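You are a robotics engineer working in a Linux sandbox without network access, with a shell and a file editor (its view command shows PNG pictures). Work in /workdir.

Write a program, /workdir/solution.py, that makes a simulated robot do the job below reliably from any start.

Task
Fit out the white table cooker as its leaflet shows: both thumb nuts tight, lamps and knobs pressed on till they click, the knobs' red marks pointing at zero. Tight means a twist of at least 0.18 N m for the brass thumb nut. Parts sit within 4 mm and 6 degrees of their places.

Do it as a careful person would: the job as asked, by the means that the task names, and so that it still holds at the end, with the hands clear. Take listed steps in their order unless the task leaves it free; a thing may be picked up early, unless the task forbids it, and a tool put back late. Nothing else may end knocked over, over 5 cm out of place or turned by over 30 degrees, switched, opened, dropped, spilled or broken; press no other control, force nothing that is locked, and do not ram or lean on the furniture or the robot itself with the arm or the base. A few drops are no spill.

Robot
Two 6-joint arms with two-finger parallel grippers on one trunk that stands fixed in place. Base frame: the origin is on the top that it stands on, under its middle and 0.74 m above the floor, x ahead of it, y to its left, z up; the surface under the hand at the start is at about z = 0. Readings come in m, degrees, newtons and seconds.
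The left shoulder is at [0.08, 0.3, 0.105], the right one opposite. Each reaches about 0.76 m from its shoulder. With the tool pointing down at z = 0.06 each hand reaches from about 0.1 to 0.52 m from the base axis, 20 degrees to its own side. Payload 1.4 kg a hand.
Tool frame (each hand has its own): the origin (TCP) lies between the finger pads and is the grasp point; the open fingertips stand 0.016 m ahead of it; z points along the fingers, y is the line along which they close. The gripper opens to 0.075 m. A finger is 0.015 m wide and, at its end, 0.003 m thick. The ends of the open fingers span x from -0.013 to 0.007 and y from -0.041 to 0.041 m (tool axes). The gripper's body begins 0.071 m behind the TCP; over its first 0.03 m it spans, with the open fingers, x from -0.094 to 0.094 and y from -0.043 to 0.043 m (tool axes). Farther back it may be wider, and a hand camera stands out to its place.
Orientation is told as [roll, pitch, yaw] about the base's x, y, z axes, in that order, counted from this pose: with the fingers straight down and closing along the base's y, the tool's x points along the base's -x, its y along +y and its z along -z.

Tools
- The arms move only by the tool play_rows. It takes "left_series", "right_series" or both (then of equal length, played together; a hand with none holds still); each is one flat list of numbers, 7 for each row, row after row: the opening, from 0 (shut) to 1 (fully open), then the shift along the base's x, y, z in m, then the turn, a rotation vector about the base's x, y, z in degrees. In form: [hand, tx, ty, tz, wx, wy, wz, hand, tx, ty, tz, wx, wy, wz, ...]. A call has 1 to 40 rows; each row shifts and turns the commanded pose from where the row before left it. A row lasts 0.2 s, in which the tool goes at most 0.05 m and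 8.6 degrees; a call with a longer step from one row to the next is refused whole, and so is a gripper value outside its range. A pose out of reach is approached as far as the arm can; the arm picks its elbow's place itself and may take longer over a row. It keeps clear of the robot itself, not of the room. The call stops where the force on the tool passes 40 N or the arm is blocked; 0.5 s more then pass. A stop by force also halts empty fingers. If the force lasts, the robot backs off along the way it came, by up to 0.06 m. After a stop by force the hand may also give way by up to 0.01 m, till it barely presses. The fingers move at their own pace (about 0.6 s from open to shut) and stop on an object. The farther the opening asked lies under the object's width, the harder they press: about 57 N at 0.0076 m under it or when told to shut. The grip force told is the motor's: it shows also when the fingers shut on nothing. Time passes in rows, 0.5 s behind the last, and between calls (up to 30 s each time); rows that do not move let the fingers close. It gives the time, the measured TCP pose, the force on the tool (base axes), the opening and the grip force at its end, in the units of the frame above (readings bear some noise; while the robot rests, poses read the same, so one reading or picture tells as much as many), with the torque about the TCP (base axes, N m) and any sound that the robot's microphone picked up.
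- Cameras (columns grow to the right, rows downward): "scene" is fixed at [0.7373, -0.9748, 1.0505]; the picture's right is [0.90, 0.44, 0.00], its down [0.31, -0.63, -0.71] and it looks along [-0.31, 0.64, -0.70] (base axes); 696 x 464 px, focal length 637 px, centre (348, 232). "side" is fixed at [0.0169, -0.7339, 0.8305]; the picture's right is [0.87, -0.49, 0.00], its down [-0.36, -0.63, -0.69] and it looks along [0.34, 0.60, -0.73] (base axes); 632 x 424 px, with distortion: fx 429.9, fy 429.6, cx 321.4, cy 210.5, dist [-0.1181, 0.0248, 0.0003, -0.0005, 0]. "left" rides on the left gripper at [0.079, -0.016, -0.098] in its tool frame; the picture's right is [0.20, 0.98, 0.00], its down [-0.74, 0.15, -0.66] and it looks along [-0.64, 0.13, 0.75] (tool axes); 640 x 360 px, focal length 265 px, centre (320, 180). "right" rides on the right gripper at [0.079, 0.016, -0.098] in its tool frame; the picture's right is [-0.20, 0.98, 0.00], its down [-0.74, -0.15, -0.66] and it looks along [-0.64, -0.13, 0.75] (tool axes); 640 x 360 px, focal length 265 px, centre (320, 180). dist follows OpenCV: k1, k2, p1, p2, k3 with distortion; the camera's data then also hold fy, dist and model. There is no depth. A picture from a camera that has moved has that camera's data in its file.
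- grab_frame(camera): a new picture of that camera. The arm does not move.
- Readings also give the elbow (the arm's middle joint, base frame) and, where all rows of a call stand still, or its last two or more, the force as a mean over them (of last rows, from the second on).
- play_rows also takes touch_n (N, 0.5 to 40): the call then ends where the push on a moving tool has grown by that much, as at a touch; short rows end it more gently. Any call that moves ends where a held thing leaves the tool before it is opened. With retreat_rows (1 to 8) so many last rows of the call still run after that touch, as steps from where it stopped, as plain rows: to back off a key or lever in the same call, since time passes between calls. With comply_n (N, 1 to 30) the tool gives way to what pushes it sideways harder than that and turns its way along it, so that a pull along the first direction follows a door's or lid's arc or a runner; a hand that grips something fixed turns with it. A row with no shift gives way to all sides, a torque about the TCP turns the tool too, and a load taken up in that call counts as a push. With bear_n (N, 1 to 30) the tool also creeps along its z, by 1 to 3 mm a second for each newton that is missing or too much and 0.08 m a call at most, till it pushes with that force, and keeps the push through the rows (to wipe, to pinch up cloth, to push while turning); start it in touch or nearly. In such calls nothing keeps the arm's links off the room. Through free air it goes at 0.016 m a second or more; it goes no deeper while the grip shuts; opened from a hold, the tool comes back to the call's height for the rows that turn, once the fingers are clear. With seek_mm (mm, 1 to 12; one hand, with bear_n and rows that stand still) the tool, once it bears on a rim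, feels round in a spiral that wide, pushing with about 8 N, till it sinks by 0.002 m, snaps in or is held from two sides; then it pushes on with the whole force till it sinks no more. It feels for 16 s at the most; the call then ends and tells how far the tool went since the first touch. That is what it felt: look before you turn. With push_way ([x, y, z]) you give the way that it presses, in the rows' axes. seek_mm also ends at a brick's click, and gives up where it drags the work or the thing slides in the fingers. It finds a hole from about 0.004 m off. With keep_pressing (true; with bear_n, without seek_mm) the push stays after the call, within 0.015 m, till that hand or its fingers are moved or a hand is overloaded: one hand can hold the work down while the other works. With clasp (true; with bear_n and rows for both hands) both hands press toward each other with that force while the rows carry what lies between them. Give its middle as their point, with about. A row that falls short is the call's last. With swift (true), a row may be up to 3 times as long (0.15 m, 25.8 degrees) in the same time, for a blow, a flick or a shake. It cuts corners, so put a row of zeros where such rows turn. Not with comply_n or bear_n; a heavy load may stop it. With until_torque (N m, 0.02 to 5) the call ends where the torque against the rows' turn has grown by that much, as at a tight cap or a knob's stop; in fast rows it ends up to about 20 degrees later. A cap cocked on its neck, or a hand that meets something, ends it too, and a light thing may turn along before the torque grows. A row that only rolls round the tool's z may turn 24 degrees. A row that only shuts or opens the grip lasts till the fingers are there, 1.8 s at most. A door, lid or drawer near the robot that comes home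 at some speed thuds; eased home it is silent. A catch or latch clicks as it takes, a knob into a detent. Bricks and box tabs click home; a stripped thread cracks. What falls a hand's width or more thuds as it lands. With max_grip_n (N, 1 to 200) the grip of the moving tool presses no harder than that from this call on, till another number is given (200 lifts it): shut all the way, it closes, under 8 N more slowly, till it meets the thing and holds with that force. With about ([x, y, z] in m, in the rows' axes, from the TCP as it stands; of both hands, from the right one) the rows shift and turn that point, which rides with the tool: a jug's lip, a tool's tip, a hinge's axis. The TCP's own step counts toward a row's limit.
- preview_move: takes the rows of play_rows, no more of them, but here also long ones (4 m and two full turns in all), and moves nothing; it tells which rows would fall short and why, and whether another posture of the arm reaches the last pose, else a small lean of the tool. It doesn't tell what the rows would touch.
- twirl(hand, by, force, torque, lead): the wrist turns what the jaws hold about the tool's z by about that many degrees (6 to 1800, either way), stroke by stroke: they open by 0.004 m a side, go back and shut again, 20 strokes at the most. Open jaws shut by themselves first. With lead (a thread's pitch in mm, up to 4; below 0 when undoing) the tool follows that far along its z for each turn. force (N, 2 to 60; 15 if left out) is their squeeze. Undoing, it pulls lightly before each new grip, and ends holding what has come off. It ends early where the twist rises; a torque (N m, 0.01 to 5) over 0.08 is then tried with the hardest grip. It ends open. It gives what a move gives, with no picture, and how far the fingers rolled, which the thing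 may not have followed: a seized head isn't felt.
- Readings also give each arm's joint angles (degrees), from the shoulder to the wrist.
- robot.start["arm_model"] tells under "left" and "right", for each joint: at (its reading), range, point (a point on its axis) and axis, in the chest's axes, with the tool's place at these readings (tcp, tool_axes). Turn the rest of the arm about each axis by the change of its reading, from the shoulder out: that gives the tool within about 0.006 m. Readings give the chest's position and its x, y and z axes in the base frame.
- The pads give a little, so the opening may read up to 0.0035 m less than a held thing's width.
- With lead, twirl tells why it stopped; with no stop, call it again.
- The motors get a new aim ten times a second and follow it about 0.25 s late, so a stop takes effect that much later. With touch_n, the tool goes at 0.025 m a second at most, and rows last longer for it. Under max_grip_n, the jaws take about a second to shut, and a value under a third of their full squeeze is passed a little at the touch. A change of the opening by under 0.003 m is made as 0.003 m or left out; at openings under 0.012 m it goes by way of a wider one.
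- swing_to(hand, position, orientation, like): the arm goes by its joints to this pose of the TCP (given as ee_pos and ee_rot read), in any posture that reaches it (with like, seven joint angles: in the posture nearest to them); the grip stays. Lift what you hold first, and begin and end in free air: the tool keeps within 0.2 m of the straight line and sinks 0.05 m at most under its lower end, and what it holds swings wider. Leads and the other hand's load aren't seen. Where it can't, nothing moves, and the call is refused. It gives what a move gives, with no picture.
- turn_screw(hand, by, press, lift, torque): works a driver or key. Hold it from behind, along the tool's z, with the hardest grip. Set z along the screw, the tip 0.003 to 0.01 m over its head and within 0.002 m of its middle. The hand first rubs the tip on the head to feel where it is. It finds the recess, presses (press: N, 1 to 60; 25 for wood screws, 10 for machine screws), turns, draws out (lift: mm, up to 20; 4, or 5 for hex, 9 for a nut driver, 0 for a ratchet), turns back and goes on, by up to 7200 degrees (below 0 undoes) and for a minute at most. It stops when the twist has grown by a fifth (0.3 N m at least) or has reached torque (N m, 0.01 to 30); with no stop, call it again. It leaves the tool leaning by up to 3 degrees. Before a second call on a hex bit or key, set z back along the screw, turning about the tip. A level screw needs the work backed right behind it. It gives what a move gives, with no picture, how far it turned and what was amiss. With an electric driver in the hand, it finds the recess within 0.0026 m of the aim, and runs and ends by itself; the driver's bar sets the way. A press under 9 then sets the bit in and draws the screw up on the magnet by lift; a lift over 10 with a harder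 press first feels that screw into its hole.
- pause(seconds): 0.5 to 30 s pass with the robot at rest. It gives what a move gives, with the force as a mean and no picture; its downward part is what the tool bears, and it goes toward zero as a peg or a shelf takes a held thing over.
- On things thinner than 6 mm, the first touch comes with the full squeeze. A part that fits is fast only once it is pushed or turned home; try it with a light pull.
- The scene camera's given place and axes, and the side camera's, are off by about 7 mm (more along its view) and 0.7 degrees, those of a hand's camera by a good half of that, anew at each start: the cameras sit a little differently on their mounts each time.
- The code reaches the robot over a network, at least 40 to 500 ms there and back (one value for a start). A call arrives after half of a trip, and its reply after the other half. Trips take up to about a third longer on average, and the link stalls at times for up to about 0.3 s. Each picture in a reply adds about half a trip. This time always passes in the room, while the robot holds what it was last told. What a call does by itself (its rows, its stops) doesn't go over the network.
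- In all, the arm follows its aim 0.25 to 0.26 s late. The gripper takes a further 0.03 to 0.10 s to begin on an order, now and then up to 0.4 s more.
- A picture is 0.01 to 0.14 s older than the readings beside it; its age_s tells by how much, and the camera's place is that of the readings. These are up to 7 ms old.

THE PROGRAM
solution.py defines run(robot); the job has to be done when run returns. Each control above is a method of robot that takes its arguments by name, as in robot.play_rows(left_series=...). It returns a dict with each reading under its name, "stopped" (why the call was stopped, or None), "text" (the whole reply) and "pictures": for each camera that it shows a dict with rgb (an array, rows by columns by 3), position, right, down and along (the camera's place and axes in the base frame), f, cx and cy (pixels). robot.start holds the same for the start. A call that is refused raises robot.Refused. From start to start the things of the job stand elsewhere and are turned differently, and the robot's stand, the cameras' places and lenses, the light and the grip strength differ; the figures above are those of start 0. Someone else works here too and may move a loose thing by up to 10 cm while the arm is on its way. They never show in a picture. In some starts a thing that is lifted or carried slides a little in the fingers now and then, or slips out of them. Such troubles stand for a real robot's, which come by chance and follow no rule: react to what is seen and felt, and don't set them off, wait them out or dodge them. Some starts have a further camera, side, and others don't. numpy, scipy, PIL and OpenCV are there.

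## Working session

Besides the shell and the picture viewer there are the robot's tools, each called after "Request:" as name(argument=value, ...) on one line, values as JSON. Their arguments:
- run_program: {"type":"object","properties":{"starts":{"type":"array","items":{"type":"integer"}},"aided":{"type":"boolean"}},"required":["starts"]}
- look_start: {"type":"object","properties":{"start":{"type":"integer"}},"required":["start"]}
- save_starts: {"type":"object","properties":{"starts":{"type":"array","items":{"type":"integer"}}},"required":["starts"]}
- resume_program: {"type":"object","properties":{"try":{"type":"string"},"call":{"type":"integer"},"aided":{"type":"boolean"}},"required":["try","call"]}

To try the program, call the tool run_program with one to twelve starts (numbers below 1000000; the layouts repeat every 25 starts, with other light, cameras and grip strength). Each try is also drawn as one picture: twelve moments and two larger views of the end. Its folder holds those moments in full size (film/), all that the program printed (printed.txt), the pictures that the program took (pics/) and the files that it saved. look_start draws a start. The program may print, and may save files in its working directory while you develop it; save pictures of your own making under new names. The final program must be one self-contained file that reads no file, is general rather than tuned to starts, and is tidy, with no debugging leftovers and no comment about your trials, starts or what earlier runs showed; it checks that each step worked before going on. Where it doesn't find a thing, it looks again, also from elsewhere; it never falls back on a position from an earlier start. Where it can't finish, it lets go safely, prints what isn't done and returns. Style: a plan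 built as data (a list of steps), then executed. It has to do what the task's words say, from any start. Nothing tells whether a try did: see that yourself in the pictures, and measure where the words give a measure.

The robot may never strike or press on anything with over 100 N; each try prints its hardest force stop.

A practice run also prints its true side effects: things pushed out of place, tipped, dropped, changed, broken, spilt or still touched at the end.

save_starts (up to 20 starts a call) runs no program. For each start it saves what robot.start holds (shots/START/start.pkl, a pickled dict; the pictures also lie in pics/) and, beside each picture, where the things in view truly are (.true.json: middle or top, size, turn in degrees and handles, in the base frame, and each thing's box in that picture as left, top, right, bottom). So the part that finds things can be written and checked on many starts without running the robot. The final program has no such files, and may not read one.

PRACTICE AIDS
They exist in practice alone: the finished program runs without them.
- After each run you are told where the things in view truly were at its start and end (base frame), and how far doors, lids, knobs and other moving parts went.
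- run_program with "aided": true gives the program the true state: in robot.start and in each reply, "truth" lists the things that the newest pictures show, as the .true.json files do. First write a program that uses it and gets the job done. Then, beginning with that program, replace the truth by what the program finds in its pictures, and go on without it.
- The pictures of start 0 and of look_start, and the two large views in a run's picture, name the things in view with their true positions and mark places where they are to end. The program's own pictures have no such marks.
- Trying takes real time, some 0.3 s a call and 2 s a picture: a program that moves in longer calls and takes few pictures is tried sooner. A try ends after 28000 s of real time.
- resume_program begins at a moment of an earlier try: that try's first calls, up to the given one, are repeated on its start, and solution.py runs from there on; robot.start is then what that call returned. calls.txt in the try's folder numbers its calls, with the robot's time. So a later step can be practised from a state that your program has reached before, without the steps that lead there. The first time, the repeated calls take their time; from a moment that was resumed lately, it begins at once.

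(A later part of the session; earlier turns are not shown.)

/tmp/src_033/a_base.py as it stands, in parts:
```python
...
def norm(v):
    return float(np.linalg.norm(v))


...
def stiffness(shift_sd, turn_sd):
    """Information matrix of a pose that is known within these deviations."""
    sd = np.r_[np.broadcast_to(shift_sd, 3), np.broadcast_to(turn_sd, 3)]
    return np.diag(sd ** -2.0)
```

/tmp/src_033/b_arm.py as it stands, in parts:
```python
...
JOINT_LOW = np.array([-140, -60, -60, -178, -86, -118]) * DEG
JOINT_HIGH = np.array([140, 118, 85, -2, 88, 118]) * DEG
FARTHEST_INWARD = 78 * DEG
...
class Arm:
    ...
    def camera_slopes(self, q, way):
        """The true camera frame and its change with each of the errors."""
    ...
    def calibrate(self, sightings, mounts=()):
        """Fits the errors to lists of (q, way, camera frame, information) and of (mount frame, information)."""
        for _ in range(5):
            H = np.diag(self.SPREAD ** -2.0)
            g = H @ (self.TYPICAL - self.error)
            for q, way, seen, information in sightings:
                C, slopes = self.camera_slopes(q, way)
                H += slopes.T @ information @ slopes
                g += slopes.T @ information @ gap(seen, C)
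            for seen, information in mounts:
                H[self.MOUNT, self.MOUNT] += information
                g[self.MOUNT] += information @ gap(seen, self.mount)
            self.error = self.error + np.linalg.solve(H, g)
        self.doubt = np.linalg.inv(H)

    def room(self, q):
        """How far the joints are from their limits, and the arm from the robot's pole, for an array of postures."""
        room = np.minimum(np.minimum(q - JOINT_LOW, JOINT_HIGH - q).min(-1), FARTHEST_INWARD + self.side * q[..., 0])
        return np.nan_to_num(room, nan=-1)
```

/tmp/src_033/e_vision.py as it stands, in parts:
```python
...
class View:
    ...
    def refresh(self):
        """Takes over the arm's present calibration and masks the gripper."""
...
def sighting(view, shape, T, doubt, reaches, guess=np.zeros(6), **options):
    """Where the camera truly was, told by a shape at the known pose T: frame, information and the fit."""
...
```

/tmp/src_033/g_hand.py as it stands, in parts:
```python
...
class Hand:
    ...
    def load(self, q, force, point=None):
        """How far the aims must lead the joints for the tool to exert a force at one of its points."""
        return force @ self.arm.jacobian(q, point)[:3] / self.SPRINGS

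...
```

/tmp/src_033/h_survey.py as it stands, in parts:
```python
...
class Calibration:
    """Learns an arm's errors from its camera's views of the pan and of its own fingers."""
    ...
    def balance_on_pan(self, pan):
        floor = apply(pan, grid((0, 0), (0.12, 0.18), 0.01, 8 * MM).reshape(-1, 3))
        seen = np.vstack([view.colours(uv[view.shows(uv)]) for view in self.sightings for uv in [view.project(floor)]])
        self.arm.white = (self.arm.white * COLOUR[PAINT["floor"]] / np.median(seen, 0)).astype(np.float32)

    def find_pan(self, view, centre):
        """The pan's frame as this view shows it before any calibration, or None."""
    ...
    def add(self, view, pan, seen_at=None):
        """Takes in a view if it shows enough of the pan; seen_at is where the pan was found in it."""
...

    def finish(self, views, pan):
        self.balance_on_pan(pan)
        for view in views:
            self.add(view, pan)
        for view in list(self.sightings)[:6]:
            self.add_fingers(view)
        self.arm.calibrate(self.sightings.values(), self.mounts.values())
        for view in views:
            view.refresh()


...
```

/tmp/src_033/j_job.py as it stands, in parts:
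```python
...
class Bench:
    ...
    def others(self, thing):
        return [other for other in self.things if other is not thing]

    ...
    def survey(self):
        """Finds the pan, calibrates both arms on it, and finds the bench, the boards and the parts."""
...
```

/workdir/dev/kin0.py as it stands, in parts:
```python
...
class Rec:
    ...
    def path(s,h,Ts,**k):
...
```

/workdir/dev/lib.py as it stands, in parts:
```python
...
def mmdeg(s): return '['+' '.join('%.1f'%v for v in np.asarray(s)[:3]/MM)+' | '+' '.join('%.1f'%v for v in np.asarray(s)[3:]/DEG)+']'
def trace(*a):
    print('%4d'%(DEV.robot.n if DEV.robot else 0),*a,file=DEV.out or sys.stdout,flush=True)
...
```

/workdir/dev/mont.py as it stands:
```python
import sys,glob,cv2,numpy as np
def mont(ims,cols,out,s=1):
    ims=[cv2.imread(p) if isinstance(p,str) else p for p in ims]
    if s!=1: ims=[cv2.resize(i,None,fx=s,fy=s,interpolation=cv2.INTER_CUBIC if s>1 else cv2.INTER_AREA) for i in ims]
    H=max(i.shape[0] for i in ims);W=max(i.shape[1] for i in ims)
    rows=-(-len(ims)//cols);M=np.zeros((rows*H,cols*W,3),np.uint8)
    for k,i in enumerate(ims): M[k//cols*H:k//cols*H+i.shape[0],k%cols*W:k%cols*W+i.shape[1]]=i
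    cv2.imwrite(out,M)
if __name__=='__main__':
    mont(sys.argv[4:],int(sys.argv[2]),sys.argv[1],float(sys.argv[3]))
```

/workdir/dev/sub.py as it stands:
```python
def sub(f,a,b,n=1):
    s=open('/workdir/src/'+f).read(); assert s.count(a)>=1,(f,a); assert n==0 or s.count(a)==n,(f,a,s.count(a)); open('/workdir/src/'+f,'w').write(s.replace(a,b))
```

```bash
cd /workdir; cat > dev/r35.py <<'EOF'
from lib import *
np.set_printoptions(precision=1,suppress=True,linewidth=200)
A=[];O=[]
for d in sorted(glob.glob('runs/02[4-9]_*')+glob.glob('runs/03[023]_*')):
    try: job,_=pickle.load(open(d+'/ck_end.pkl','rb'))
    except Exception: continue
    for h in job.hands:
        off=h.arm.error[6:12]/DEG;O.append(off)
        for k,e in enumerate(h.log):
            if e[4]==math.inf: A.append((d[5:],h.name,k,e[0]/DEG,e[1]/DEG,off))
O=np.array(O);print('off mean',O.mean(0),'sd',O.std(0),'min',O.min(0),'max',O.max(0))
for j,sign,edges in ((3,1,np.arange(-12,6,1.)),(5,1,np.arange(108,126,2.)),(5,-1,np.arange(108,126,2.)),(2,-1,np.arange(44,68,2.))):
    t=np.array([sign*(a[3][j]+a[5][j]) for a in A]);m=np.array([sign*a[4][j] for a in A]);print('joint',j,sign)
    for a,b in zip(edges,edges[1:]):
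        k=(t>=a)&(t<b)
        if k.any(): print('  ',a,k.sum(),'mean %.2f max %.2f'%(m[k].mean(),m[k].max()))
for a in A:
    if a[3][3]+a[5][3]>-2.5: print(*a)
EOF
python3 dev/r35.py | head -120
```

```text
off mean [-0.2  0.2 -0.   0.3 -0.   0.3] sd [0.4 0.4 0.7 2.  1.3 1.9] min [-1.  -1.  -3.7 -3.5 -2.9 -4.8] max [0.7 1.  2.2 7.8 3.4 4.8]
joint 3 1
   -12.0 472 mean 0.05 max 1.52
   -11.0 603 mean 0.04 max 1.25
   -10.0 557 mean -0.01 max 1.70
   -9.0 324 mean 0.03 max 5.87
   -8.0 295 mean 0.02 max 1.49
   -7.0 193 mean 0.06 max 1.27
   -6.0 135 mean -0.05 max 1.00
   -5.0 55 mean -0.05 max 0.72
   -4.0 37 mean 0.17 max 1.18
   -3.0 40 mean 0.28 max 3.77
   -2.0 22 mean 0.22 max 2.63
   -1.0 9 mean 0.36 max 1.55
   0.0 6 mean 0.43 max 1.48
   1.0 5 mean 1.78 max 3.18
   2.0 3 mean 2.16 max 3.89
   4.0 1 mean -0.24 max -0.24
joint 5 1
   108.0 182 mean -0.01 max 0.74
   110.0 148 mean -0.06 max 0.67
   112.0 200 mean 0.01 max 0.61
   114.0 134 mean -0.01 max 0.81
   116.0 45 mean -0.07 max 0.63
   118.0 22 mean 0.10 max 0.70
   120.0 6 mean 0.35 max 0.66
joint 5 -1
   108.0 147 mean 0.01 max 0.66
   110.0 130 mean 0.01 max 0.76
   112.0 74 mean 0.13 max 8.82
   114.0 31 mean 0.04 max 0.56
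   116.0 16 mean 0.06 max 0.53
   118.0 4 mean -0.12 max 0.13
joint 2 -1
   44.0 66 mean 0.10 max 2.65
   46.0 45 mean 0.05 max 1.51
   48.0 38 mean 0.15 max 2.18
   50.0 30 mean 0.05 max 1.97
   52.0 19 mean 0.43 max 3.37
   54.0 21 mean 0.55 max 1.95
   56.0 10 mean 0.49 max 2.54
   58.0 4 mean 1.37 max 2.15
   60.0 1 mean 0.66 max 0.66
024_start111 right 237 [ 26.6  50.4 -50.2  -1.6  -0.7  -1.1] [-0.1  1.2 -1.9  1.2  0.1 -0.1] [-0.8 -0.2  0.4  1.   1.   2.6]
024_start116 left 161 [-27.5  53.4 -55.2   1.4  -1.4   0.7] [ 0.1  0.8 -1.5  3.1 -0.1  0. ] [-0.3  0.5 -0.2  0.6  0.8  3. ]
024_start117 right 3 [ 13.  -18.9  33.5  -5.9  34.3  46.2] [-0.2  0.1 -0.2 -0.1  0.1  0.3] [ 0.1  0.4  0.1  4.5 -0.5 -1.3]
024_start117 right 10 [-10.7  42.7 -38.5  -5.8  12.8 -73.6] [-0.2  0.2 -0.2  2.4  0.2  0.1] [ 0.1  0.4  0.1  4.5 -0.5 -1.3]
024_start117 right 120 [ 65.8  36.6 -24.   -5.1   8.3 -85.6] [-0.1  0.3 -0.6  0.2  0.1 -0.3] [ 0.1  0.4  0.1  4.5 -0.5 -1.3]
024_start117 right 201 [  4.2  37.6 -24.8  -5.5  -9.3 -61.3] [ 0.  -0.2  0.3  1.6  0.3  0.3] [ 0.1  0.4  0.1  4.5 -0.5 -1.3]
024_start117 right 289 [ 45.7  37.8 -26.6  -6.3  -2.6  56.3] [ 0.4  0.6 -0.7  0.7 -0.6 -0.2] [ 0.1  0.4  0.1  4.5 -0.5 -1.3]
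025_start120 left 142 [-29.8  48.8 -47.2  -3.1  -1.4  -1.2] [-0.   0.1  0.6  0.5 -0.1  0.3] [ 0.3  0.1 -0.5  2.2  0.9 -0.7]
025_start124 right 10 [-30.4  32.2 -25.1  -4.9   5.8 -32.3] [ 0.1  0.1 -0.1 -0.1 -0.1  0.1] [-1.   0.7  0.3  2.5  2.6  4.7]
025_start124 left 2 [-65.8   9.1  -0.5  -5.4  24.2  61.6] [-0.1 -0.1 -0.2  0.   0.2  0. ] [-0.8  0.1  0.5  3.5 -1.4  0.1]
025_start124 left 13 [ 31.   21.    0.5  -5.5 -25.   71.2] [ 0.2  0.2 -0.1  0.2 -0.3  0.3] [-0.8  0.1  0.5  3.5 -1.4  0.1]
025_start124 left 50 [ 15.6  47.7 -43.5  -5.7 -17.7 -67.3] [ 0.1 -0.3 -0.3  1.6  0.   0.1] [-0.8  0.1  0.5  3.5 -1.4  0.1]
025_start124 left 51 [ 15.6  47.5 -43.3  -5.7 -17.7 -67.3] [ 0.1 -0.3 -0.   1.5  0.1 -0. ] [-0.8  0.1  0.5  3.5 -1.4  0.1]
026_start121 right 216 [ 36.4  50.  -48.   -5.8  18.9 106.8] [-0.3  0.9 -1.3  3.8  0.3  0.1] [-0.7  0.5  2.2  3.7 -0.4  3.1]
028_start132 left 12 [-18.7 -23.2  33.1  -5.3   2.8  17.4] [-0.3  0.   0.   0.2 -0.1 -0. ] [ 0.1 -0.5 -0.2  3.8  2.5  2.1]
028_start135 left 5 [-53.7  49.4 -55.6  -2.   18.6  80.7] [ 0.1  0.7 -0.9  0.2 -0.1  0. ] [-0.4  0.5  0.5 -0.  -0.7  2.4]
028_start142 right 75 [-17.4  46.9 -40.8  -6.3  11.6 109.3] [-0.1  0.5 -0.6  2.1  0.1  0.1] [ 0.2  0.6  0.2  4.2 -0.6 -1.3]
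028_start142 right 192 [  3.2  33.7 -18.4  -6.4  11.1 -63. ] [-0.   0.1 -0.1  0.1 -0.1 -0.1] [ 0.2  0.6  0.2  4.2 -0.6 -1.3]
028_start142 right 193 [ 17.3  36.2 -30.2  -6.   18.7 -23.4] [-0.2  0.3 -0.8  1.3  0.2  0.5] [ 0.2  0.6  0.2  4.2 -0.6 -1.3]
028_start142 right 324 [ 45.4  37.  -26.3  -5.5  -2.6  56.5] [ 0.  -0.   0.5  0.2  0.4 -0.2] [ 0.2  0.6  0.2  4.2 -0.6 -1.3]
028_start146 right 3 [  8.7 -14.9  31.6  -4.4  33.4  51.4] [-0.2  0.1 -0.7 -0.1  0.4  0.3] [-0.6  0.  -0.2  4.2 -0.4  2.7]
028_start146 right 64 [  0.8  38.9 -27.1  -6.3 -10.6 -58.6] [ 0.  -0.9 -0.6  1.5  0.1  0. ] [-0.6  0.  -0.2  4.2 -0.4  2.7]
028_start146 right 210 [ 24.3  43.2 -35.7  -6.7 -18.2 -80. ] [-0.   0.5 -0.6  0.8 -0.1  0.2] [-0.6  0.  -0.2  4.2 -0.4  2.7]
030_start3 right 150 [ 36.2  37.2 -13.3  -5.  -33.9  47.3] [ 0.3 -0.1  0.1  0.1 -0.1 -0.5] [ 0.6  0.8 -0.6  2.6 -0.4 -2.9]
030_start3 right 178 [ 36.2  37.2 -13.3  -5.  -33.9  47.3] [ 0.1  0.4 -0.3  0.2  0.  -0.2] [ 0.6  0.8 -0.6  2.6 -0.4 -2.9]
030_start3 right 206 [ 36.2  37.2 -13.3  -5.  -33.9  47.3] [-0.1 -0.1  0.5 -0.2  0.1  0. ] [ 0.6  0.8 -0.6  2.6 -0.4 -2.9]
030_start3 right 234 [ 36.2  37.2 -13.3  -5.  -33.9  47.3] [ 0.1 -0.2  0.1 -0.1 -0.2 -0. ] [ 0.6  0.8 -0.6  2.6 -0.4 -2.9]
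030_start3 right 262 [ 36.2  37.2 -13.3  -5.  -33.9  47.3] [ 0.1 -0.1  0.   0.2  0.1 -0. ] [ 0.6  0.8 -0.6  2.6 -0.4 -2.9]
030_start3 right 275 [ 36.2  37.3 -13.3  -5.  -33.9  47.2] [ 0.1  0.6 -1.3  0.7 -0.1  0.1] [ 0.6  0.8 -0.6  2.6 -0.4 -2.9]
030_start3 right 290 [ 36.2  37.2 -13.3  -5.  -33.9  47.3] [ 0.1  0.2 -0.3  0.4 -0.1 -0.3] [ 0.6  0.8 -0.6  2.6 -0.4 -2.9]
032_start163 right 75 [ 10.4  47.  -39.9  -5.5   1.2 -40.4] [ 0.  -0.2 -0.8  1.2 -0.  -0.2] [ 0.2 -0.6 -0.2  3.3  2.1 -1.8]
032_start167 right 3 [ 12.8 -19.7  32.6  -4.7  34.3  46.1] [ 0.4  0.2 -0.2 -0.  -0.  -0.6] [ 0.2 -0.3  0.1  4.8 -0.4 -1.1]
032_start167 right 76 [-17.9  47.4 -42.   -6.   12.1 109.2] [0.  0.2 0.1 2.6 0.1 0. ] [ 0.2 -0.3  0.1  4.8 -0.4 -1.1]
032_start167 right 119 [ 34.6  31.4 -19.8  -5.8  21.5  85. ] [-0.3 -0.  -0.1  0.6  0.1  0.3] [ 0.2 -0.3  0.1  4.8 -0.4 -1.1]
032_start167 right 125 [ 65.2  27.2 -16.7  -6.6  11.8 -69.4] [-0.  -0.1 -0.5  0.3  0.1  0. ] [ 0.2 -0.3  0.1  4.8 -0.4 -1.1]
032_start167 right 228 [ 45.4  36.8 -26.5  -5.7  -2.6  56.3] [-0.2  0.  -0.   0.1 -0.1  0.3] [ 0.2 -0.3  0.1  4.8 -0.4 -1.1]
033_start171 right 0 [-20.   8.   0. -10.  -0.   0.] [-0.   0.1 -0.  -0.1  0.1 -0.6] [-0.6 -0.9 -3.7  7.8 -0.6  1.7]
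033_start171 right 3 [ 33.4  47.2 -50.9  -6.5  11.  101.9] [-0.1  0.4 -2.   3.2  0.1  0.2] [-0.6 -0.9 -3.7  7.8 -0.6  1.7]
033_start171 right 5 [  9.5 -16.4  30.8  -2.9  33.1  50.1] [-0.   0.3 -0.1 -0.2  0.1  0.1] [-0.6 -0.9 -3.7  7.8 -0.6  1.7]
033_start171 right 9 [  72.8    9.2   -0.8   -7.7   -4.6 -114.4] [-0.1 -0.2 -0.1  0.2  0.3  0.2] [-0.6 -0.9 -3.7  7.8 -0.6  1.7]
033_start171 right 11 [  0.8  19.9 -10.2  -6.3  -4.3 -86.2] [ 0.1  0.  -0.2 -0.2  0.   0.7] [-0.6 -0.9 -3.7  7.8 -0.6  1.7]
033_start171 right 12 [-23.4  33.6 -27.8 -10.    4.  -65.9] [-0.1 -0.2  0.5 -0.2 -0.1 -0. ] [-0.6 -0.9 -3.7  7.8 -0.6  1.7]
033_start171 right 14 [ -9.7  24.  -15.9  -7.  -11.1  92.9] [-0.  -0.2  0.1 -0.3 -0.2 -0.1] [-0.6 -0.9 -3.7  7.8 -0.6  1.7]
033_start171 right 17 [-20.2   8.2   0.1 -10.3   0.1   0.1] [ 0.2  0.5 -0.  -0.  -0.1  0.1] [-0.6 -0.9 -3.7  7.8 -0.6  1.7]
033_start171 right 23 [ 66.9  50.1 -47.9 -10.   -1.1 111.2] [-0.  -0.4  0.1 -0.2  0.2  0.1] [-0.6 -0.9 -3.7  7.8 -0.6  1.7]
033_start171 right 29 [-20.2   8.2   0.1 -10.3   0.1   0.1] [ 0.2  0.4 -0.1  0.2 -0.2 -0.1] [-0.6 -0.9 -3.7  7.8 -0.6  1.7]
033_start171 right 61 [  0.6  14.7  11.9  -7.6   7.7 -85.5] [-0.  -0.1 -0.4  0.3  0.2 -0.5] [-0.6 -0.9 -3.7  7.8 -0.6  1.7]
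033_start171 right 78 [ 14.6  43.5 -31.3 -10.  -14.2  62.7] [ 0.2  0.1 -0.5  0.6 -0.1  0. ] [-0.6 -0.9 -3.7  7.8 -0.6  1.7]
033_start171 right 85 [ 11.8  45.4 -44.9  -6.7   7.7 -82.6] [-0.1  0.7 -0.9  2.3  0.5  0.2] [-0.6 -0.9 -3.7  7.8 -0.6  1.7]
033_start171 right 87 [ 14.7  43.4 -32.4  -9.6 -14.2  62.6] [ 0.  -0.2 -0.3  0.1 -0.2 -0.1] [-0.6 -0.9 -3.7  7.8 -0.6  1.7]
033_start171 right 92 [ 18.8  35.  -28.8  -7.1 -16.2 -68.2] [-0.1  0.7 -0.9  0.9  0.   0.2] [-0.6 -0.9 -3.7  7.8 -0.6  1.7]
033_start171 right 93 [ 12.3  46.6 -46.   -5.6   7.7 -82.8] [-0.3  0.   0.   3.9  0.6  0.2] [-0.6 -0.9 -3.7  7.8 -0.6  1.7]
033_start171 right 104 [-23.4  19.1   2.7  -8.8   1.3 -89.4] [ 0.2  0.1  0.  -0.  -0.1  0.1] [-0.6 -0.9 -3.7  7.8 -0.6  1.7]
033_start171 right 113 [ -1.2   8.5  16.5  -8.3  -0.4 -96.4] [ 0.1 -0.1 -0.   0.   0.1 -0.2] [-0.6 -0.9 -3.7  7.8 -0.6  1.7]
033_start171 right 122 [ -2.4   5.6  20.8  -8.8  -1.  -95. ] [-0.   0.3  0.  -0.1  0.1 -0.1] [-0.6 -0.9 -3.7  7.8 -0.6  1.7]
033_start171 right 138 [-19.8   7.7   0.1 -10.3  -0.1  -0.1] [-0.1  0.3 -0.1 -0.3  0.5 -0.1] [-0.6 -0.9 -3.7  7.8 -0.6  1.7]
033_start171 right 140 [-19.8   7.7  -0.1  -9.6   0.1  -0.1] [ 0.2 -0.1  0.5 -0.7  0.1 -0. ] [-0.6 -0.9 -3.7  7.8 -0.6  1.7]
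033_start171 right 142 [-19.8   7.7  -0.1  -9.6   0.1  -0.1] [ 0.4 -0.2  0.4 -0.3  0.2 -0.4] [-0.6 -0.9 -3.7  7.8 -0.6  1.7]
033_start171 right 152 [-20.2   8.2   0.1 -10.3   0.1   0.1] [ 0.2  0.3  0.6 -0.4  0.1 -0.3] [-0.6 -0.9 -3.7  7.8 -0.6  1.7]
033_start171 right 154 [ 39.5  33.9 -25.7  -5.    9.2  59.3] [ 0.1  0.4 -0.5  1.2 -0.2 -0.1] [-0.6 -0.9 -3.7  7.8 -0.6  1.7]
033_start171 right 156 [-19.8   7.7  -0.1  -9.6  -0.1  -0.1] [ 0.3 -0.4  0.5 -0.6 -0.1 -0.5] [-0.6 -0.9 -3.7  7.8 -0.6  1.7]
033_start171 right 167 [-19.8   7.7   0.1 -10.3   0.   -0. ] [-0.  -0.8  0.6 -0.7 -0.  -0.2] [-0.6 -0.9 -3.7  7.8 -0.6  1.7]
033_start171 right 171 [-19.8   8.2   0.1 -10.3   0.1  -0.1] [ 0.2 -0.2  0.3 -0.1  0.1 -0.5] [-0.6 -0.9 -3.7  7.8 -0.6  1.7]
033_start171 right 173 [-19.8   7.7  -0.1  -9.6   0.1   0.1] [ 0.1 -0.   0.9 -0.5 -0.  -0.3] [-0.6 -0.9 -3.7  7.8 -0.6  1.7]
033_start171 right 181 [ 71.4  54.6 -55.8  -6.9   8.6  78.1] [ 0.   1.1 -2.1  1.5  0.   0. ] [-0.6 -0.9 -3.7  7.8 -0.6  1.7]
033_start171 right 188 [-20.2   8.2   0.1 -10.3  -0.1  -0.1] [ 0.4 -1.   2.  -1.3 -0.3 -0.5] [-0.6 -0.9 -3.7  7.8 -0.6  1.7]
033_start171 right 204 [ 16.2  34.9 -29.1  -5.4  18.7 -22.1] [ 0.1  0.5 -0.8  1.4 -0.2 -0.2] [-0.6 -0.9 -3.7  7.8 -0.6  1.7]
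033_start171 right 208 [-20.2   7.7  -0.1 -10.3   0.1  -0.1] [ 0.1 -0.1  0.2 -0.   0.1  0.3] [-0.6 -0.9 -3.7  7.8 -0.6  1.7]
033_start171 right 224 [  3.4  34.2 -19.7  -6.1  10.7 -62.5] [-0.   0.1 -0.6  0.5 -0.1 -0.1] [-0.6 -0.9 -3.7  7.8 -0.6  1.7]
033_start171 right 228 [-19.8   8.2   0.1 -10.3  -0.1   0.1] [ 0.1 -0.4  0.6 -0.4  0.1 -0.4] [-0.6 -0.9 -3.7  7.8 -0.6  1.7]
033_start171 right 239 [-19.8   8.2   0.1 -10.3  -0.1  -0.1] [ 0.1 -0.3  0.8 -0.7  0.  -0.2] [-0.6 -0.9 -3.7  7.8 -0.6  1.7]
033_start171 right 241 [-19.8   7.7  -0.1  -9.6  -0.1  -0.1] [ 0.  -0.   0.2 -0.1  0.1 -0.5] [-0.6 -0.9 -3.7  7.8 -0.6  1.7]
033_start171 right 245 [-19.8   8.2   0.1 -10.3  -0.1  -0.1] [ 0.1  0.3 -0.1 -0.1  0.1 -0.3] [-0.6 -0.9 -3.7  7.8 -0.6  1.7]
033_start171 right 247 [-19.8   7.7  -0.1  -9.6  -0.1  -0.1] [ 0.2  0.1  0.6 -0.6  0.1 -0.8] [-0.6 -0.9 -3.7  7.8 -0.6  1.7]
033_start171 right 249 [-19.8   7.7  -0.1  -9.6  -0.1  -0.1] [ 0.4  0.4 -0.1  0.2 -0.3 -0.8] [-0.6 -0.9 -3.7  7.8 -0.6  1.7]
033_start171 right 251 [-19.8   7.7  -0.1  -9.6  -0.1  -0.1] [ 0.  -0.4  2.  -1.8  0.1 -0.1] [-0.6 -0.9 -3.7  7.8 -0.6  1.7]
033_start174 left 6 [-55.2  47.1 -50.8  -4.7  20.1  86.6] [-0.3 -0.1  0.4 -0.2  0.   0. ] [-0.8 -0.4 -1.5  4.6 -1.4  0.4]
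```

```bash
cd /workdir; cat > dev/r36.py <<'EOF'
# leave-one-out statistics on all surveys
from lib import *
np.set_printoptions(precision=1,suppress=True,linewidth=200)
for d in sorted(sum([glob.glob('runs/'+a) for a in sys.argv[1:]],[])):
  try: fixed,views,_=pickle.load(open(d+'/survey.pkl','rb'));pan=fixed[0][1]
  except Exception: continue
  for side in (-1,1):
    V=[v for v in views if v.arm.side==side];arm=V[0].arm
    doubt=np.linalg.inv(stiffness(4*MM,1*DEG));S=[]
    for v in V:
        seen,info,fit=sighting(v,PAN.shape,pan,doubt,(5,3,2,2))
        if fit.count>60 and fit.support>.65: S.append((v.q,v.way,seen,info))
    def cost(k):
        own=[s for j,s in enumerate(S) if j!=k];arm.calibrate(own)
        return sum(g@s[3]@g for s in own for g in [gap(s[2],arm.camera_slopes(s[0],s[1])[0])])+np.sum(((arm.error-arm.TYPICAL)/arm.SPREAD)**2)
    full=cost(-1);c=[cost(k) for k in range(len(S))];k=int(np.argmin(c));cost(k)
    print(d[5:],side,len(S),'full %.0f best %.0f ratio %.1f'%(full,c[k],full/c[k]),k,mmdeg(gap(S[k][2],arm.camera_slopes(*S[k][:2])[0])),(S[k][0]/DEG).round(),'off4 %.1f'%(arm.error[9]/DEG),flush=True)
EOF
export OMP_NUM_THREADS=1; (python3 dev/r36.py '033_*' '030_*' > /tmp/a.txt 2>&1 &  python3 dev/r36.py '032_*' '028_*' > /tmp/b.txt 2>&1; wait); cat /tmp/a.txt /tmp/b.txt | sort -k9 -n -r | head -30; cat /tmp/a.txt /tmp/b.txt | awk '{print $5}' | sort -n | tr '\n' ' '
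```

```text
033_start171 -1 10 full 3474 best 278 ratio 12.5 2 [-4.6 -2.5 -8.9 | -1.0 1.1 -0.1] [ 33.  47. -49.  -9.  11. 102.] off4 4.2
030_start1 -1 11 full 806 best 186 ratio 4.3 6 [-0.4 -1.6 1.3 | 0.9 -0.4 0.2] [  74.  -59.   56.  -36.   -3. -109.] off4 -1.6
032_start159 -1 13 full 631 best 167 ratio 3.8 5 [-0.7 -0.4 0.1 | -0.0 0.2 0.0] [  22.   34.  -12.  -20.   37. -104.] off4 -3.0
033_start165 -1 11 full 544 best 149 ratio 3.7 5 [0.1 0.9 -0.2 | 0.3 0.1 -0.0] [ 69.  -1.  14.  -6. -20. -96.] off4 0.1
033_start172 1 11 full 354 best 101 ratio 3.5 2 [-0.3 -0.7 -0.2 | -0.0 -0.3 -0.0] [-69.  32. -14. -15.  34. -57.] off4 -1.2
028_start133 -1 11 full 756 best 217 ratio 3.5 6 [1.2 -0.4 1.5 | 0.1 -0.3 -0.0] [  33.    8.   16.  -62.    1. -106.] off4 0.3
032_start168 -1 12 full 283 best 85 ratio 3.3 5 [-0.0 -0.3 -0.4 | -0.2 0.0 -0.0] [  21.   31.   -8.  -25.   41. -105.] off4 -1.3
033_start175 -1 11 full 373 best 118 ratio 3.2 2 [-0.8 1.3 0.4 | -0.4 0.1 0.4] [ 54.   4.   9. -16.  21. 100.] off4 1.5
032_start162 1 10 full 425 best 131 ratio 3.2 3 [1.0 -0.6 0.1 | -0.3 -0.0 -0.2] [-55. -12.  31. -50.  14. -45.] off4 -1.4
028_start142 1 11 full 595 best 186 ratio 3.2 9 [1.0 -0.5 -0.2 | -0.3 -0.2 0.1] [-12. -15.  29.  -6.   6.  17.] off4 -0.9
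032_start167 1 11 full 315 best 104 ratio 3.0 2 [-0.2 -0.4 0.1 | 0.2 -0.3 0.1] [-67.  30. -12. -18.  36. -60.] off4 -0.6
033_start176 -1 12 full 360 best 125 ratio 2.9 3 [0.4 0.1 -1.2 | 0.4 -0.2 -0.2] [ 24. -13.  28.  -8.  38.  32.] off4 -1.6
032_start168 1 10 full 330 best 113 ratio 2.9 0 [0.2 0.4 0.1 | 0.1 -0.2 0.1] [-31.  -0.  10. -19. -15. -96.] off4 1.2
032_start165 -1 12 full 1595 best 561 ratio 2.8 6 [0.9 0.5 0.6 | -0.0 -0.5 -0.1] [  33.   11.   11.  -60.    0. -105.] off4 -0.4
032_start162 -1 10 full 245 best 86 ratio 2.8 0 [-0.9 1.4 0.8 | -0.1 0.0 -0.0] [ 42.   4.  -2. -17.   2.   9.] off4 0.9
032_start160 1 10 full 287 best 104 ratio 2.8 2 [0.3 0.6 -1.0 | 0.2 -0.0 0.1] [-71.  35. -17. -14.  36. -60.] off4 0.9
030_start5 1 11 full 669 best 236 ratio 2.8 9 [1.2 -0.2 -0.4 | -0.1 -0.3 -0.0] [-17. -17.  30.  -5.   4.  16.] off4 0.2
028_start132 1 12 full 1330 best 485 ratio 2.7 5 [-1.5 -1.5 -0.5 | 0.5 0.1 0.1] [-73. -19.  30. -28.  17.  92.] off4 3.5
033_start173 1 11 full 410 best 157 ratio 2.6 1 [0.4 -0.4 0.5 | 0.1 -0.2 -0.0] [ -63.   31.  -18.  -30.   25. -105.] off4 0.1
033_start169 -1 12 full 504 best 194 ratio 2.6 2 [1.4 -0.0 0.8 | -0.0 -0.0 -0.1] [ 70.  -8.  24. -39.  11. 109.] off4 1.5
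032_start166 1 11 full 552 best 214 ratio 2.6 5 [-0.5 -0.1 -0.0 | 0.0 0.2 -0.1] [-65. -17.  29. -29.  17.  85.] off4 -0.4
032_start160 -1 12 full 757 best 289 ratio 2.6 6 [-1.6 0.1 0.3 | -0.1 0.1 0.0] [  23.   31.   -9.  -25.   37. -105.] off4 -1.6
030_start11 1 11 full 295 best 112 ratio 2.6 0 [-0.3 0.4 0.5 | 0.3 -0.0 -0.0] [-31.  -0.  10. -18. -15. -96.] off4 -0.2
032_start165 1 13 full 290 best 116 ratio 2.5 6 [0.5 -0.7 -0.1 | -0.3 -0.2 -0.1] [-45.   0.  18. -42.  -1. -10.] off4 -1.0
033_start170 1 13 full 450 best 184 ratio 2.4 3 [1.1 -1.1 -0.1 | -0.2 0.2 -0.3] [-56. -14.  32. -53.  12. -45.] off4 1.4
033_start170 -1 13 full 421 best 177 ratio 2.4 6 [-0.9 0.1 0.1 | -0.0 0.0 0.1] [  22.   27.   -2.  -31.   40. -106.] off4 0.9
032_start161 1 11 full 451 best 190 ratio 2.4 8 [2.2 -0.5 -0.2 | -0.0 -0.1 -0.1] [-14.   4.  19. -14.  18. -46.] off4 -0.3
030_start8 1 11 full 852 best 358 ratio 2.4 5 [-1.1 -0.8 -0.9 | 0.1 0.1 -0.1] [-67. -17.  28. -29.  17.  88.] off4 1.9
030_start3 -1 11 full 435 best 183 ratio 2.4 10 [0.2 0.4 -1.8 | 0.1 -0.3 -0.3] [-45. -12.  27.  -7.   1.  46.] off4 2.4
028_start131 1 11 full 576 best 238 ratio 2.4 2 [-0.2 -0.5 0.2 | -0.0 -0.4 0.0] [-70.  33. -16. -14.  35. -57.] off4 -0.7
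125 163 167 170 182 192 208 218 245 252 272 280 283 287 290 293 295 315 323 330 337 341 353 354 358 360 367 373 373 374 375 396 408 410 421 425 427 435 439 440 450 451 457 465 484 504 509 515 524 535 544 547 552 576 577 581 594 595 607 607 631 658 669 724 756 757 806 852 957 1330 1595 3474 
```

```bash
cd /workdir; cat > /tmp/e3.py <<'EOF'
import sys; sys.path.insert(0,'dev')
from sub import sub
sub('b_arm.py','''        """Fits the errors to lists of (q, way, camera frame, information) and of (mount frame, information)."""
        for _ in range(5):
            H = np.diag(self.SPREAD ** -2.0)
            g = H @ (self.TYPICAL - self.error)
            for q, way, seen, information in sightings:
                C, slopes = self.camera_slopes(q, way)
                H += slopes.T @ information @ slopes
                g += slopes.T @ information @ gap(seen, C)
''','''        """Fits the errors to lists of (q, way, camera frame, information) and of (mount frame, information).

        Gives the misfit that remains.
        """
        for _ in range(5):
            H = np.diag(self.SPREAD ** -2.0)
            g = H @ (self.TYPICAL - self.error)
            misfit = g @ (self.TYPICAL - self.error)
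            for q, way, seen, information in sightings:
                C, slopes = self.camera_slopes(q, way)
                H += slopes.T @ information @ slopes
                g += slopes.T @ information @ gap(seen, C)
                misfit += gap(seen, C) @ information @ gap(seen, C)
''')
sub('b_arm.py','''        self.doubt = np.linalg.inv(H)
''','''        self.doubt = np.linalg.inv(H)
        return misfit
''')
sub('b_arm.py','''        room = np.minimum(np.minimum(q - JOINT_LOW, JOINT_HIGH - q).min(-1), FARTHEST_INWARD + self.side * q[..., 0])
''','''        high = JOINT_HIGH - self.error[self.OFFSET].clip(0) * np.eye(6)[3]
        room = np.minimum(np.minimum(q - JOINT_LOW, high - q).min(-1), FARTHEST_INWARD + self.side * q[..., 0])
''')
sub('h_survey.py','''    def finish(self, views, pan):
        self.balance_on_pan(pan)
        for view in views:
            self.add(view, pan)
''','''    def weed(self, views):
        """Throws out a view whose readings disagree with those of all the others."""
        def misfit_without(stray):
            return self.arm.calibrate([seen for view, seen in self.sightings.items() if view is not stray])

        stray = min(self.sightings, key=misfit_without)
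        if TRACE: trace("weed", round(misfit_without(stray)), round(misfit_without(None)))
        if len(self.sightings) > 6 and 4 * misfit_without(stray) < misfit_without(None):
            views.remove(stray)
            del self.sightings[stray]
        misfit_without(None)

    def finish(self, views, pan):
        self.weed(views)
        self.balance_on_pan(pan)
        for view in views:
            self.add(view, pan)
        self.weed(views)
''')
EOF
python3 /tmp/e3.py; cat > dev/r37.py <<'EOF'
# replays a run's calibration from its survey views
from lib import *
import lib
lib.TRACE=True
np.set_printoptions(precision=2,suppress=True,linewidth=200)
for a in sys.argv[1:]:
  d=glob.glob('runs/'+a)[0]
  fixed,views,_=pickle.load(open(d+'/survey.pkl','rb'));pan=fixed[0][1];allv=[]
  for side in (-1,1):
    V=[v for v in views if v.arm.side==side];arm=V[0].arm;old=arm.error.copy()
    arm.error,arm.doubt=arm.TYPICAL.copy(),np.diag(arm.SPREAD**2);c=Calibration(arm);done=[]
    for v in V:
        v.refresh();done.append(v)
        if not c.sightings:
            seen=c.find_pan(v,np.array([.33,.03*side,0]))
            if seen is not None: c.add(v,pan,seen)
        else: c.add(v,pan)
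    c.finish(done,pan);allv+=done;e=arm.error
    print(a,side,len(V),len(done),len(c.sightings),'base',e[:3]/MM,e[3:6]/DEG,'off',e[6:12]/DEG,'old',old[6:12]/DEG,'sag',e[12:18]/DEG,'mount',e[24:27]/MM,e[27:]/DEG)
    print('   ',[round(norm(gap(s[2],v.frame)[:3])/MM,1) for v,s in c.sightings.items()])
EOF
export OMP_NUM_THREADS=1; (python3 dev/r37.py 033_start171 033_start165 > /tmp/a.txt 2>&1 &  python3 dev/r37.py 030_start1 033_start172 > /tmp/b.txt 2>&1; wait); cat /tmp/a.txt /tmp/b.txt | sed 's/np.float64//g'
```

```text
   0 find_pan 10 ((0.89), 999, array([0.36, 0.02, 0.01]))
  sighting 2 3 530 0.56
  sighting 2 3 77 0.02
   0 weed 184 663
   0 weed 296 1915
033_start171 -1 15 14 10 base [ 7.96 34.45 -9.27] [-0.22 -0.47 -1.89] off [-0.57 -0.18 -1.33  5.29 -0.47  3.01] old [-0.57 -0.88 -3.69  7.81 -0.64  1.75] sag [ 0.04  0.09  0.11  0.34 -0.41 -0.23] mount [-2.4   0.04 -3.59] [ 0.03 -0.2   0.36]
    [0.9, 1.0, 1.5, 2.8, 1.4, 0.8, 1.9, 3.1, 3.0, 4.1]
   0 find_pan 29 ((0.44), 823, array([ 0.34,  0.05, -0.02]))
   0 find_pan 1 ((0.9), 950, array([ 0.36,  0.02, -0.01]))
   0 weed 175 252
   0 weed 218 326
033_start171 1 16 16 14 base [ 3.87 38.09 -1.38] [-0.23 -0.68 -2.01] off [-0.61  0.08 -0.8  -3.53 -1.21  2.31] old [-0.61  0.08 -0.8  -3.53 -1.21  2.31] sag [ 0.04  0.04  0.08  0.73  0.86 -0.2 ] mount [ 2.5   1.6  -6.02] [0.01 0.41 0.51]
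    [0.7, 0.2, 0.3, 0.5, 0.5, 0.4, 0.3, 0.2, 0.4, 0.3, 0.4, 0.2, 0.4, 0.5]
   0 find_pan 0 ((0.93), 968, array([ 0.35, -0.01, -0.01]))
   0 weed 157 530
   0 weed 127 478
033_start165 -1 15 15 11 base [ 1.06 -6.08 -0.07] [-0.03 -1.18 -0.34] off [-0.1   0.77 -0.16 -0.54  1.51 -0.64] old [-0.1   0.77 -0.16 -0.54  1.51 -0.64] sag [ 0.04  0.02  0.05  0.63  1.09 -1.  ] mount [-0.32 -1.06 -4.79] [-0.14  0.31 -0.61]
    [0.8, 0.7, 0.6, 0.3, 0.2, 0.4, 0.4, 0.1, 0.4, 0.5, 0.2]
   0 find_pan 2 ((0.92), 944, array([ 0.35, -0.  ,  0.  ]))
   0 weed 201 476
   0 weed 222 466
033_start165 1 15 15 11 base [-0.24 -2.88 -3.26] [ 0.04 -0.52 -0.29] off [-0.09 -0.14 -0.1  -0.49  0.57  2.15] old [-0.09 -0.14 -0.1  -0.49  0.57  2.15] sag [ 0.04  0.05 -0.06  0.48  1.04 -0.82] mount [-3.36  3.49  6.  ] [0.26 0.03 1.04]
    [0.3, 0.5, 0.5, 0.8, 0.5, 0.2, 0.6, 0.3, 0.1, 0.4, 0.5]
   0 find_pan 0 ((0.91), 1024, array([ 0.34,  0.06, -0.  ]))
   0 weed 168 707
   0 weed 24 154
030_start1 -1 15 13 9 base [-14.78   4.98  -0.33] [-0.03 -0.73  0.08] off [ 0.03  0.44  0.   -1.89 -1.84  0.02] old [ 0.06 -0.49 -0.09 -1.75 -1.69 -0.44] sag [0.04 0.02 0.04 0.4  0.47 0.43] mount [ 6.52 -1.92 -0.19] [-0.04  0.12 -0.31]
    [0.4, 0.3, 0.3, 0.4, 0.4, 0.4, 0.2, 0.3, 0.3]
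   0 find_pan 10 ((0.91), 809, array([ 0.35,  0.07, -0.  ]))
   0 weed 272 507
   0 weed 258 468
030_start1 1 15 15 13 base [-7.58  6.25 -4.39] [ 0.24 -1.22  0.25] off [ 0.08  0.37 -0.26 -1.15 -2.88 -0.25] old [ 0.08  0.37 -0.26 -1.15 -2.88 -0.25] sag [0.04 0.03 0.06 0.11 0.37 1.17] mount [1.56 0.15 2.39] [-0.24 -0.17  0.12]
    [0.8, 0.4, 0.7, 0.6, 0.2, 0.3, 0.2, 0.4, 0.2, 1.3, 0.3, 0.3, 0.9]
   0 find_pan 0 ((0.93), 929, array([ 0.33, -0.01, -0.  ]))
   0 weed 148 376
   0 weed 145 336
033_start172 -1 15 15 13 base [-7.43  0.18 -1.18] [-0.18 -0.37 -0.74] off [-0.22  0.3  -0.46  0.46  0.69  0.13] old [-0.22  0.3  -0.46  0.46  0.69  0.13] sag [ 0.04  0.    0.02  0.54  0.56 -0.53] mount [-3.38 -2.51  1.42] [ 0.16 -0.11 -0.7 ]
    [0.5, 0.4, 0.1, 0.2, 1.1, 0.4, 0.3, 0.1, 0.3, 0.3, 0.5, 0.2, 0.7]
   0 find_pan 2 ((0.9), 955, array([0.33, 0.  , 0.  ]))
   0 weed 82 318
   0 weed 79 318
033_start172 1 15 14 10 base [-1.86 -1.61  1.23] [-0.   -0.62 -0.96] off [-0.29  0.15  0.38 -1.12  1.35 -2.25] old [-0.28 -0.    0.44 -0.99  1.37 -2.28] sag [0.04 0.03 0.05 0.06 1.23 0.68] mount [-0.2   2.25  5.73] [-0.31  0.39  0.51]
    [0.3, 0.3, 0.4, 0.3, 0.3, 0.1, 0.2, 0.3, 0.5, 0.6]
```

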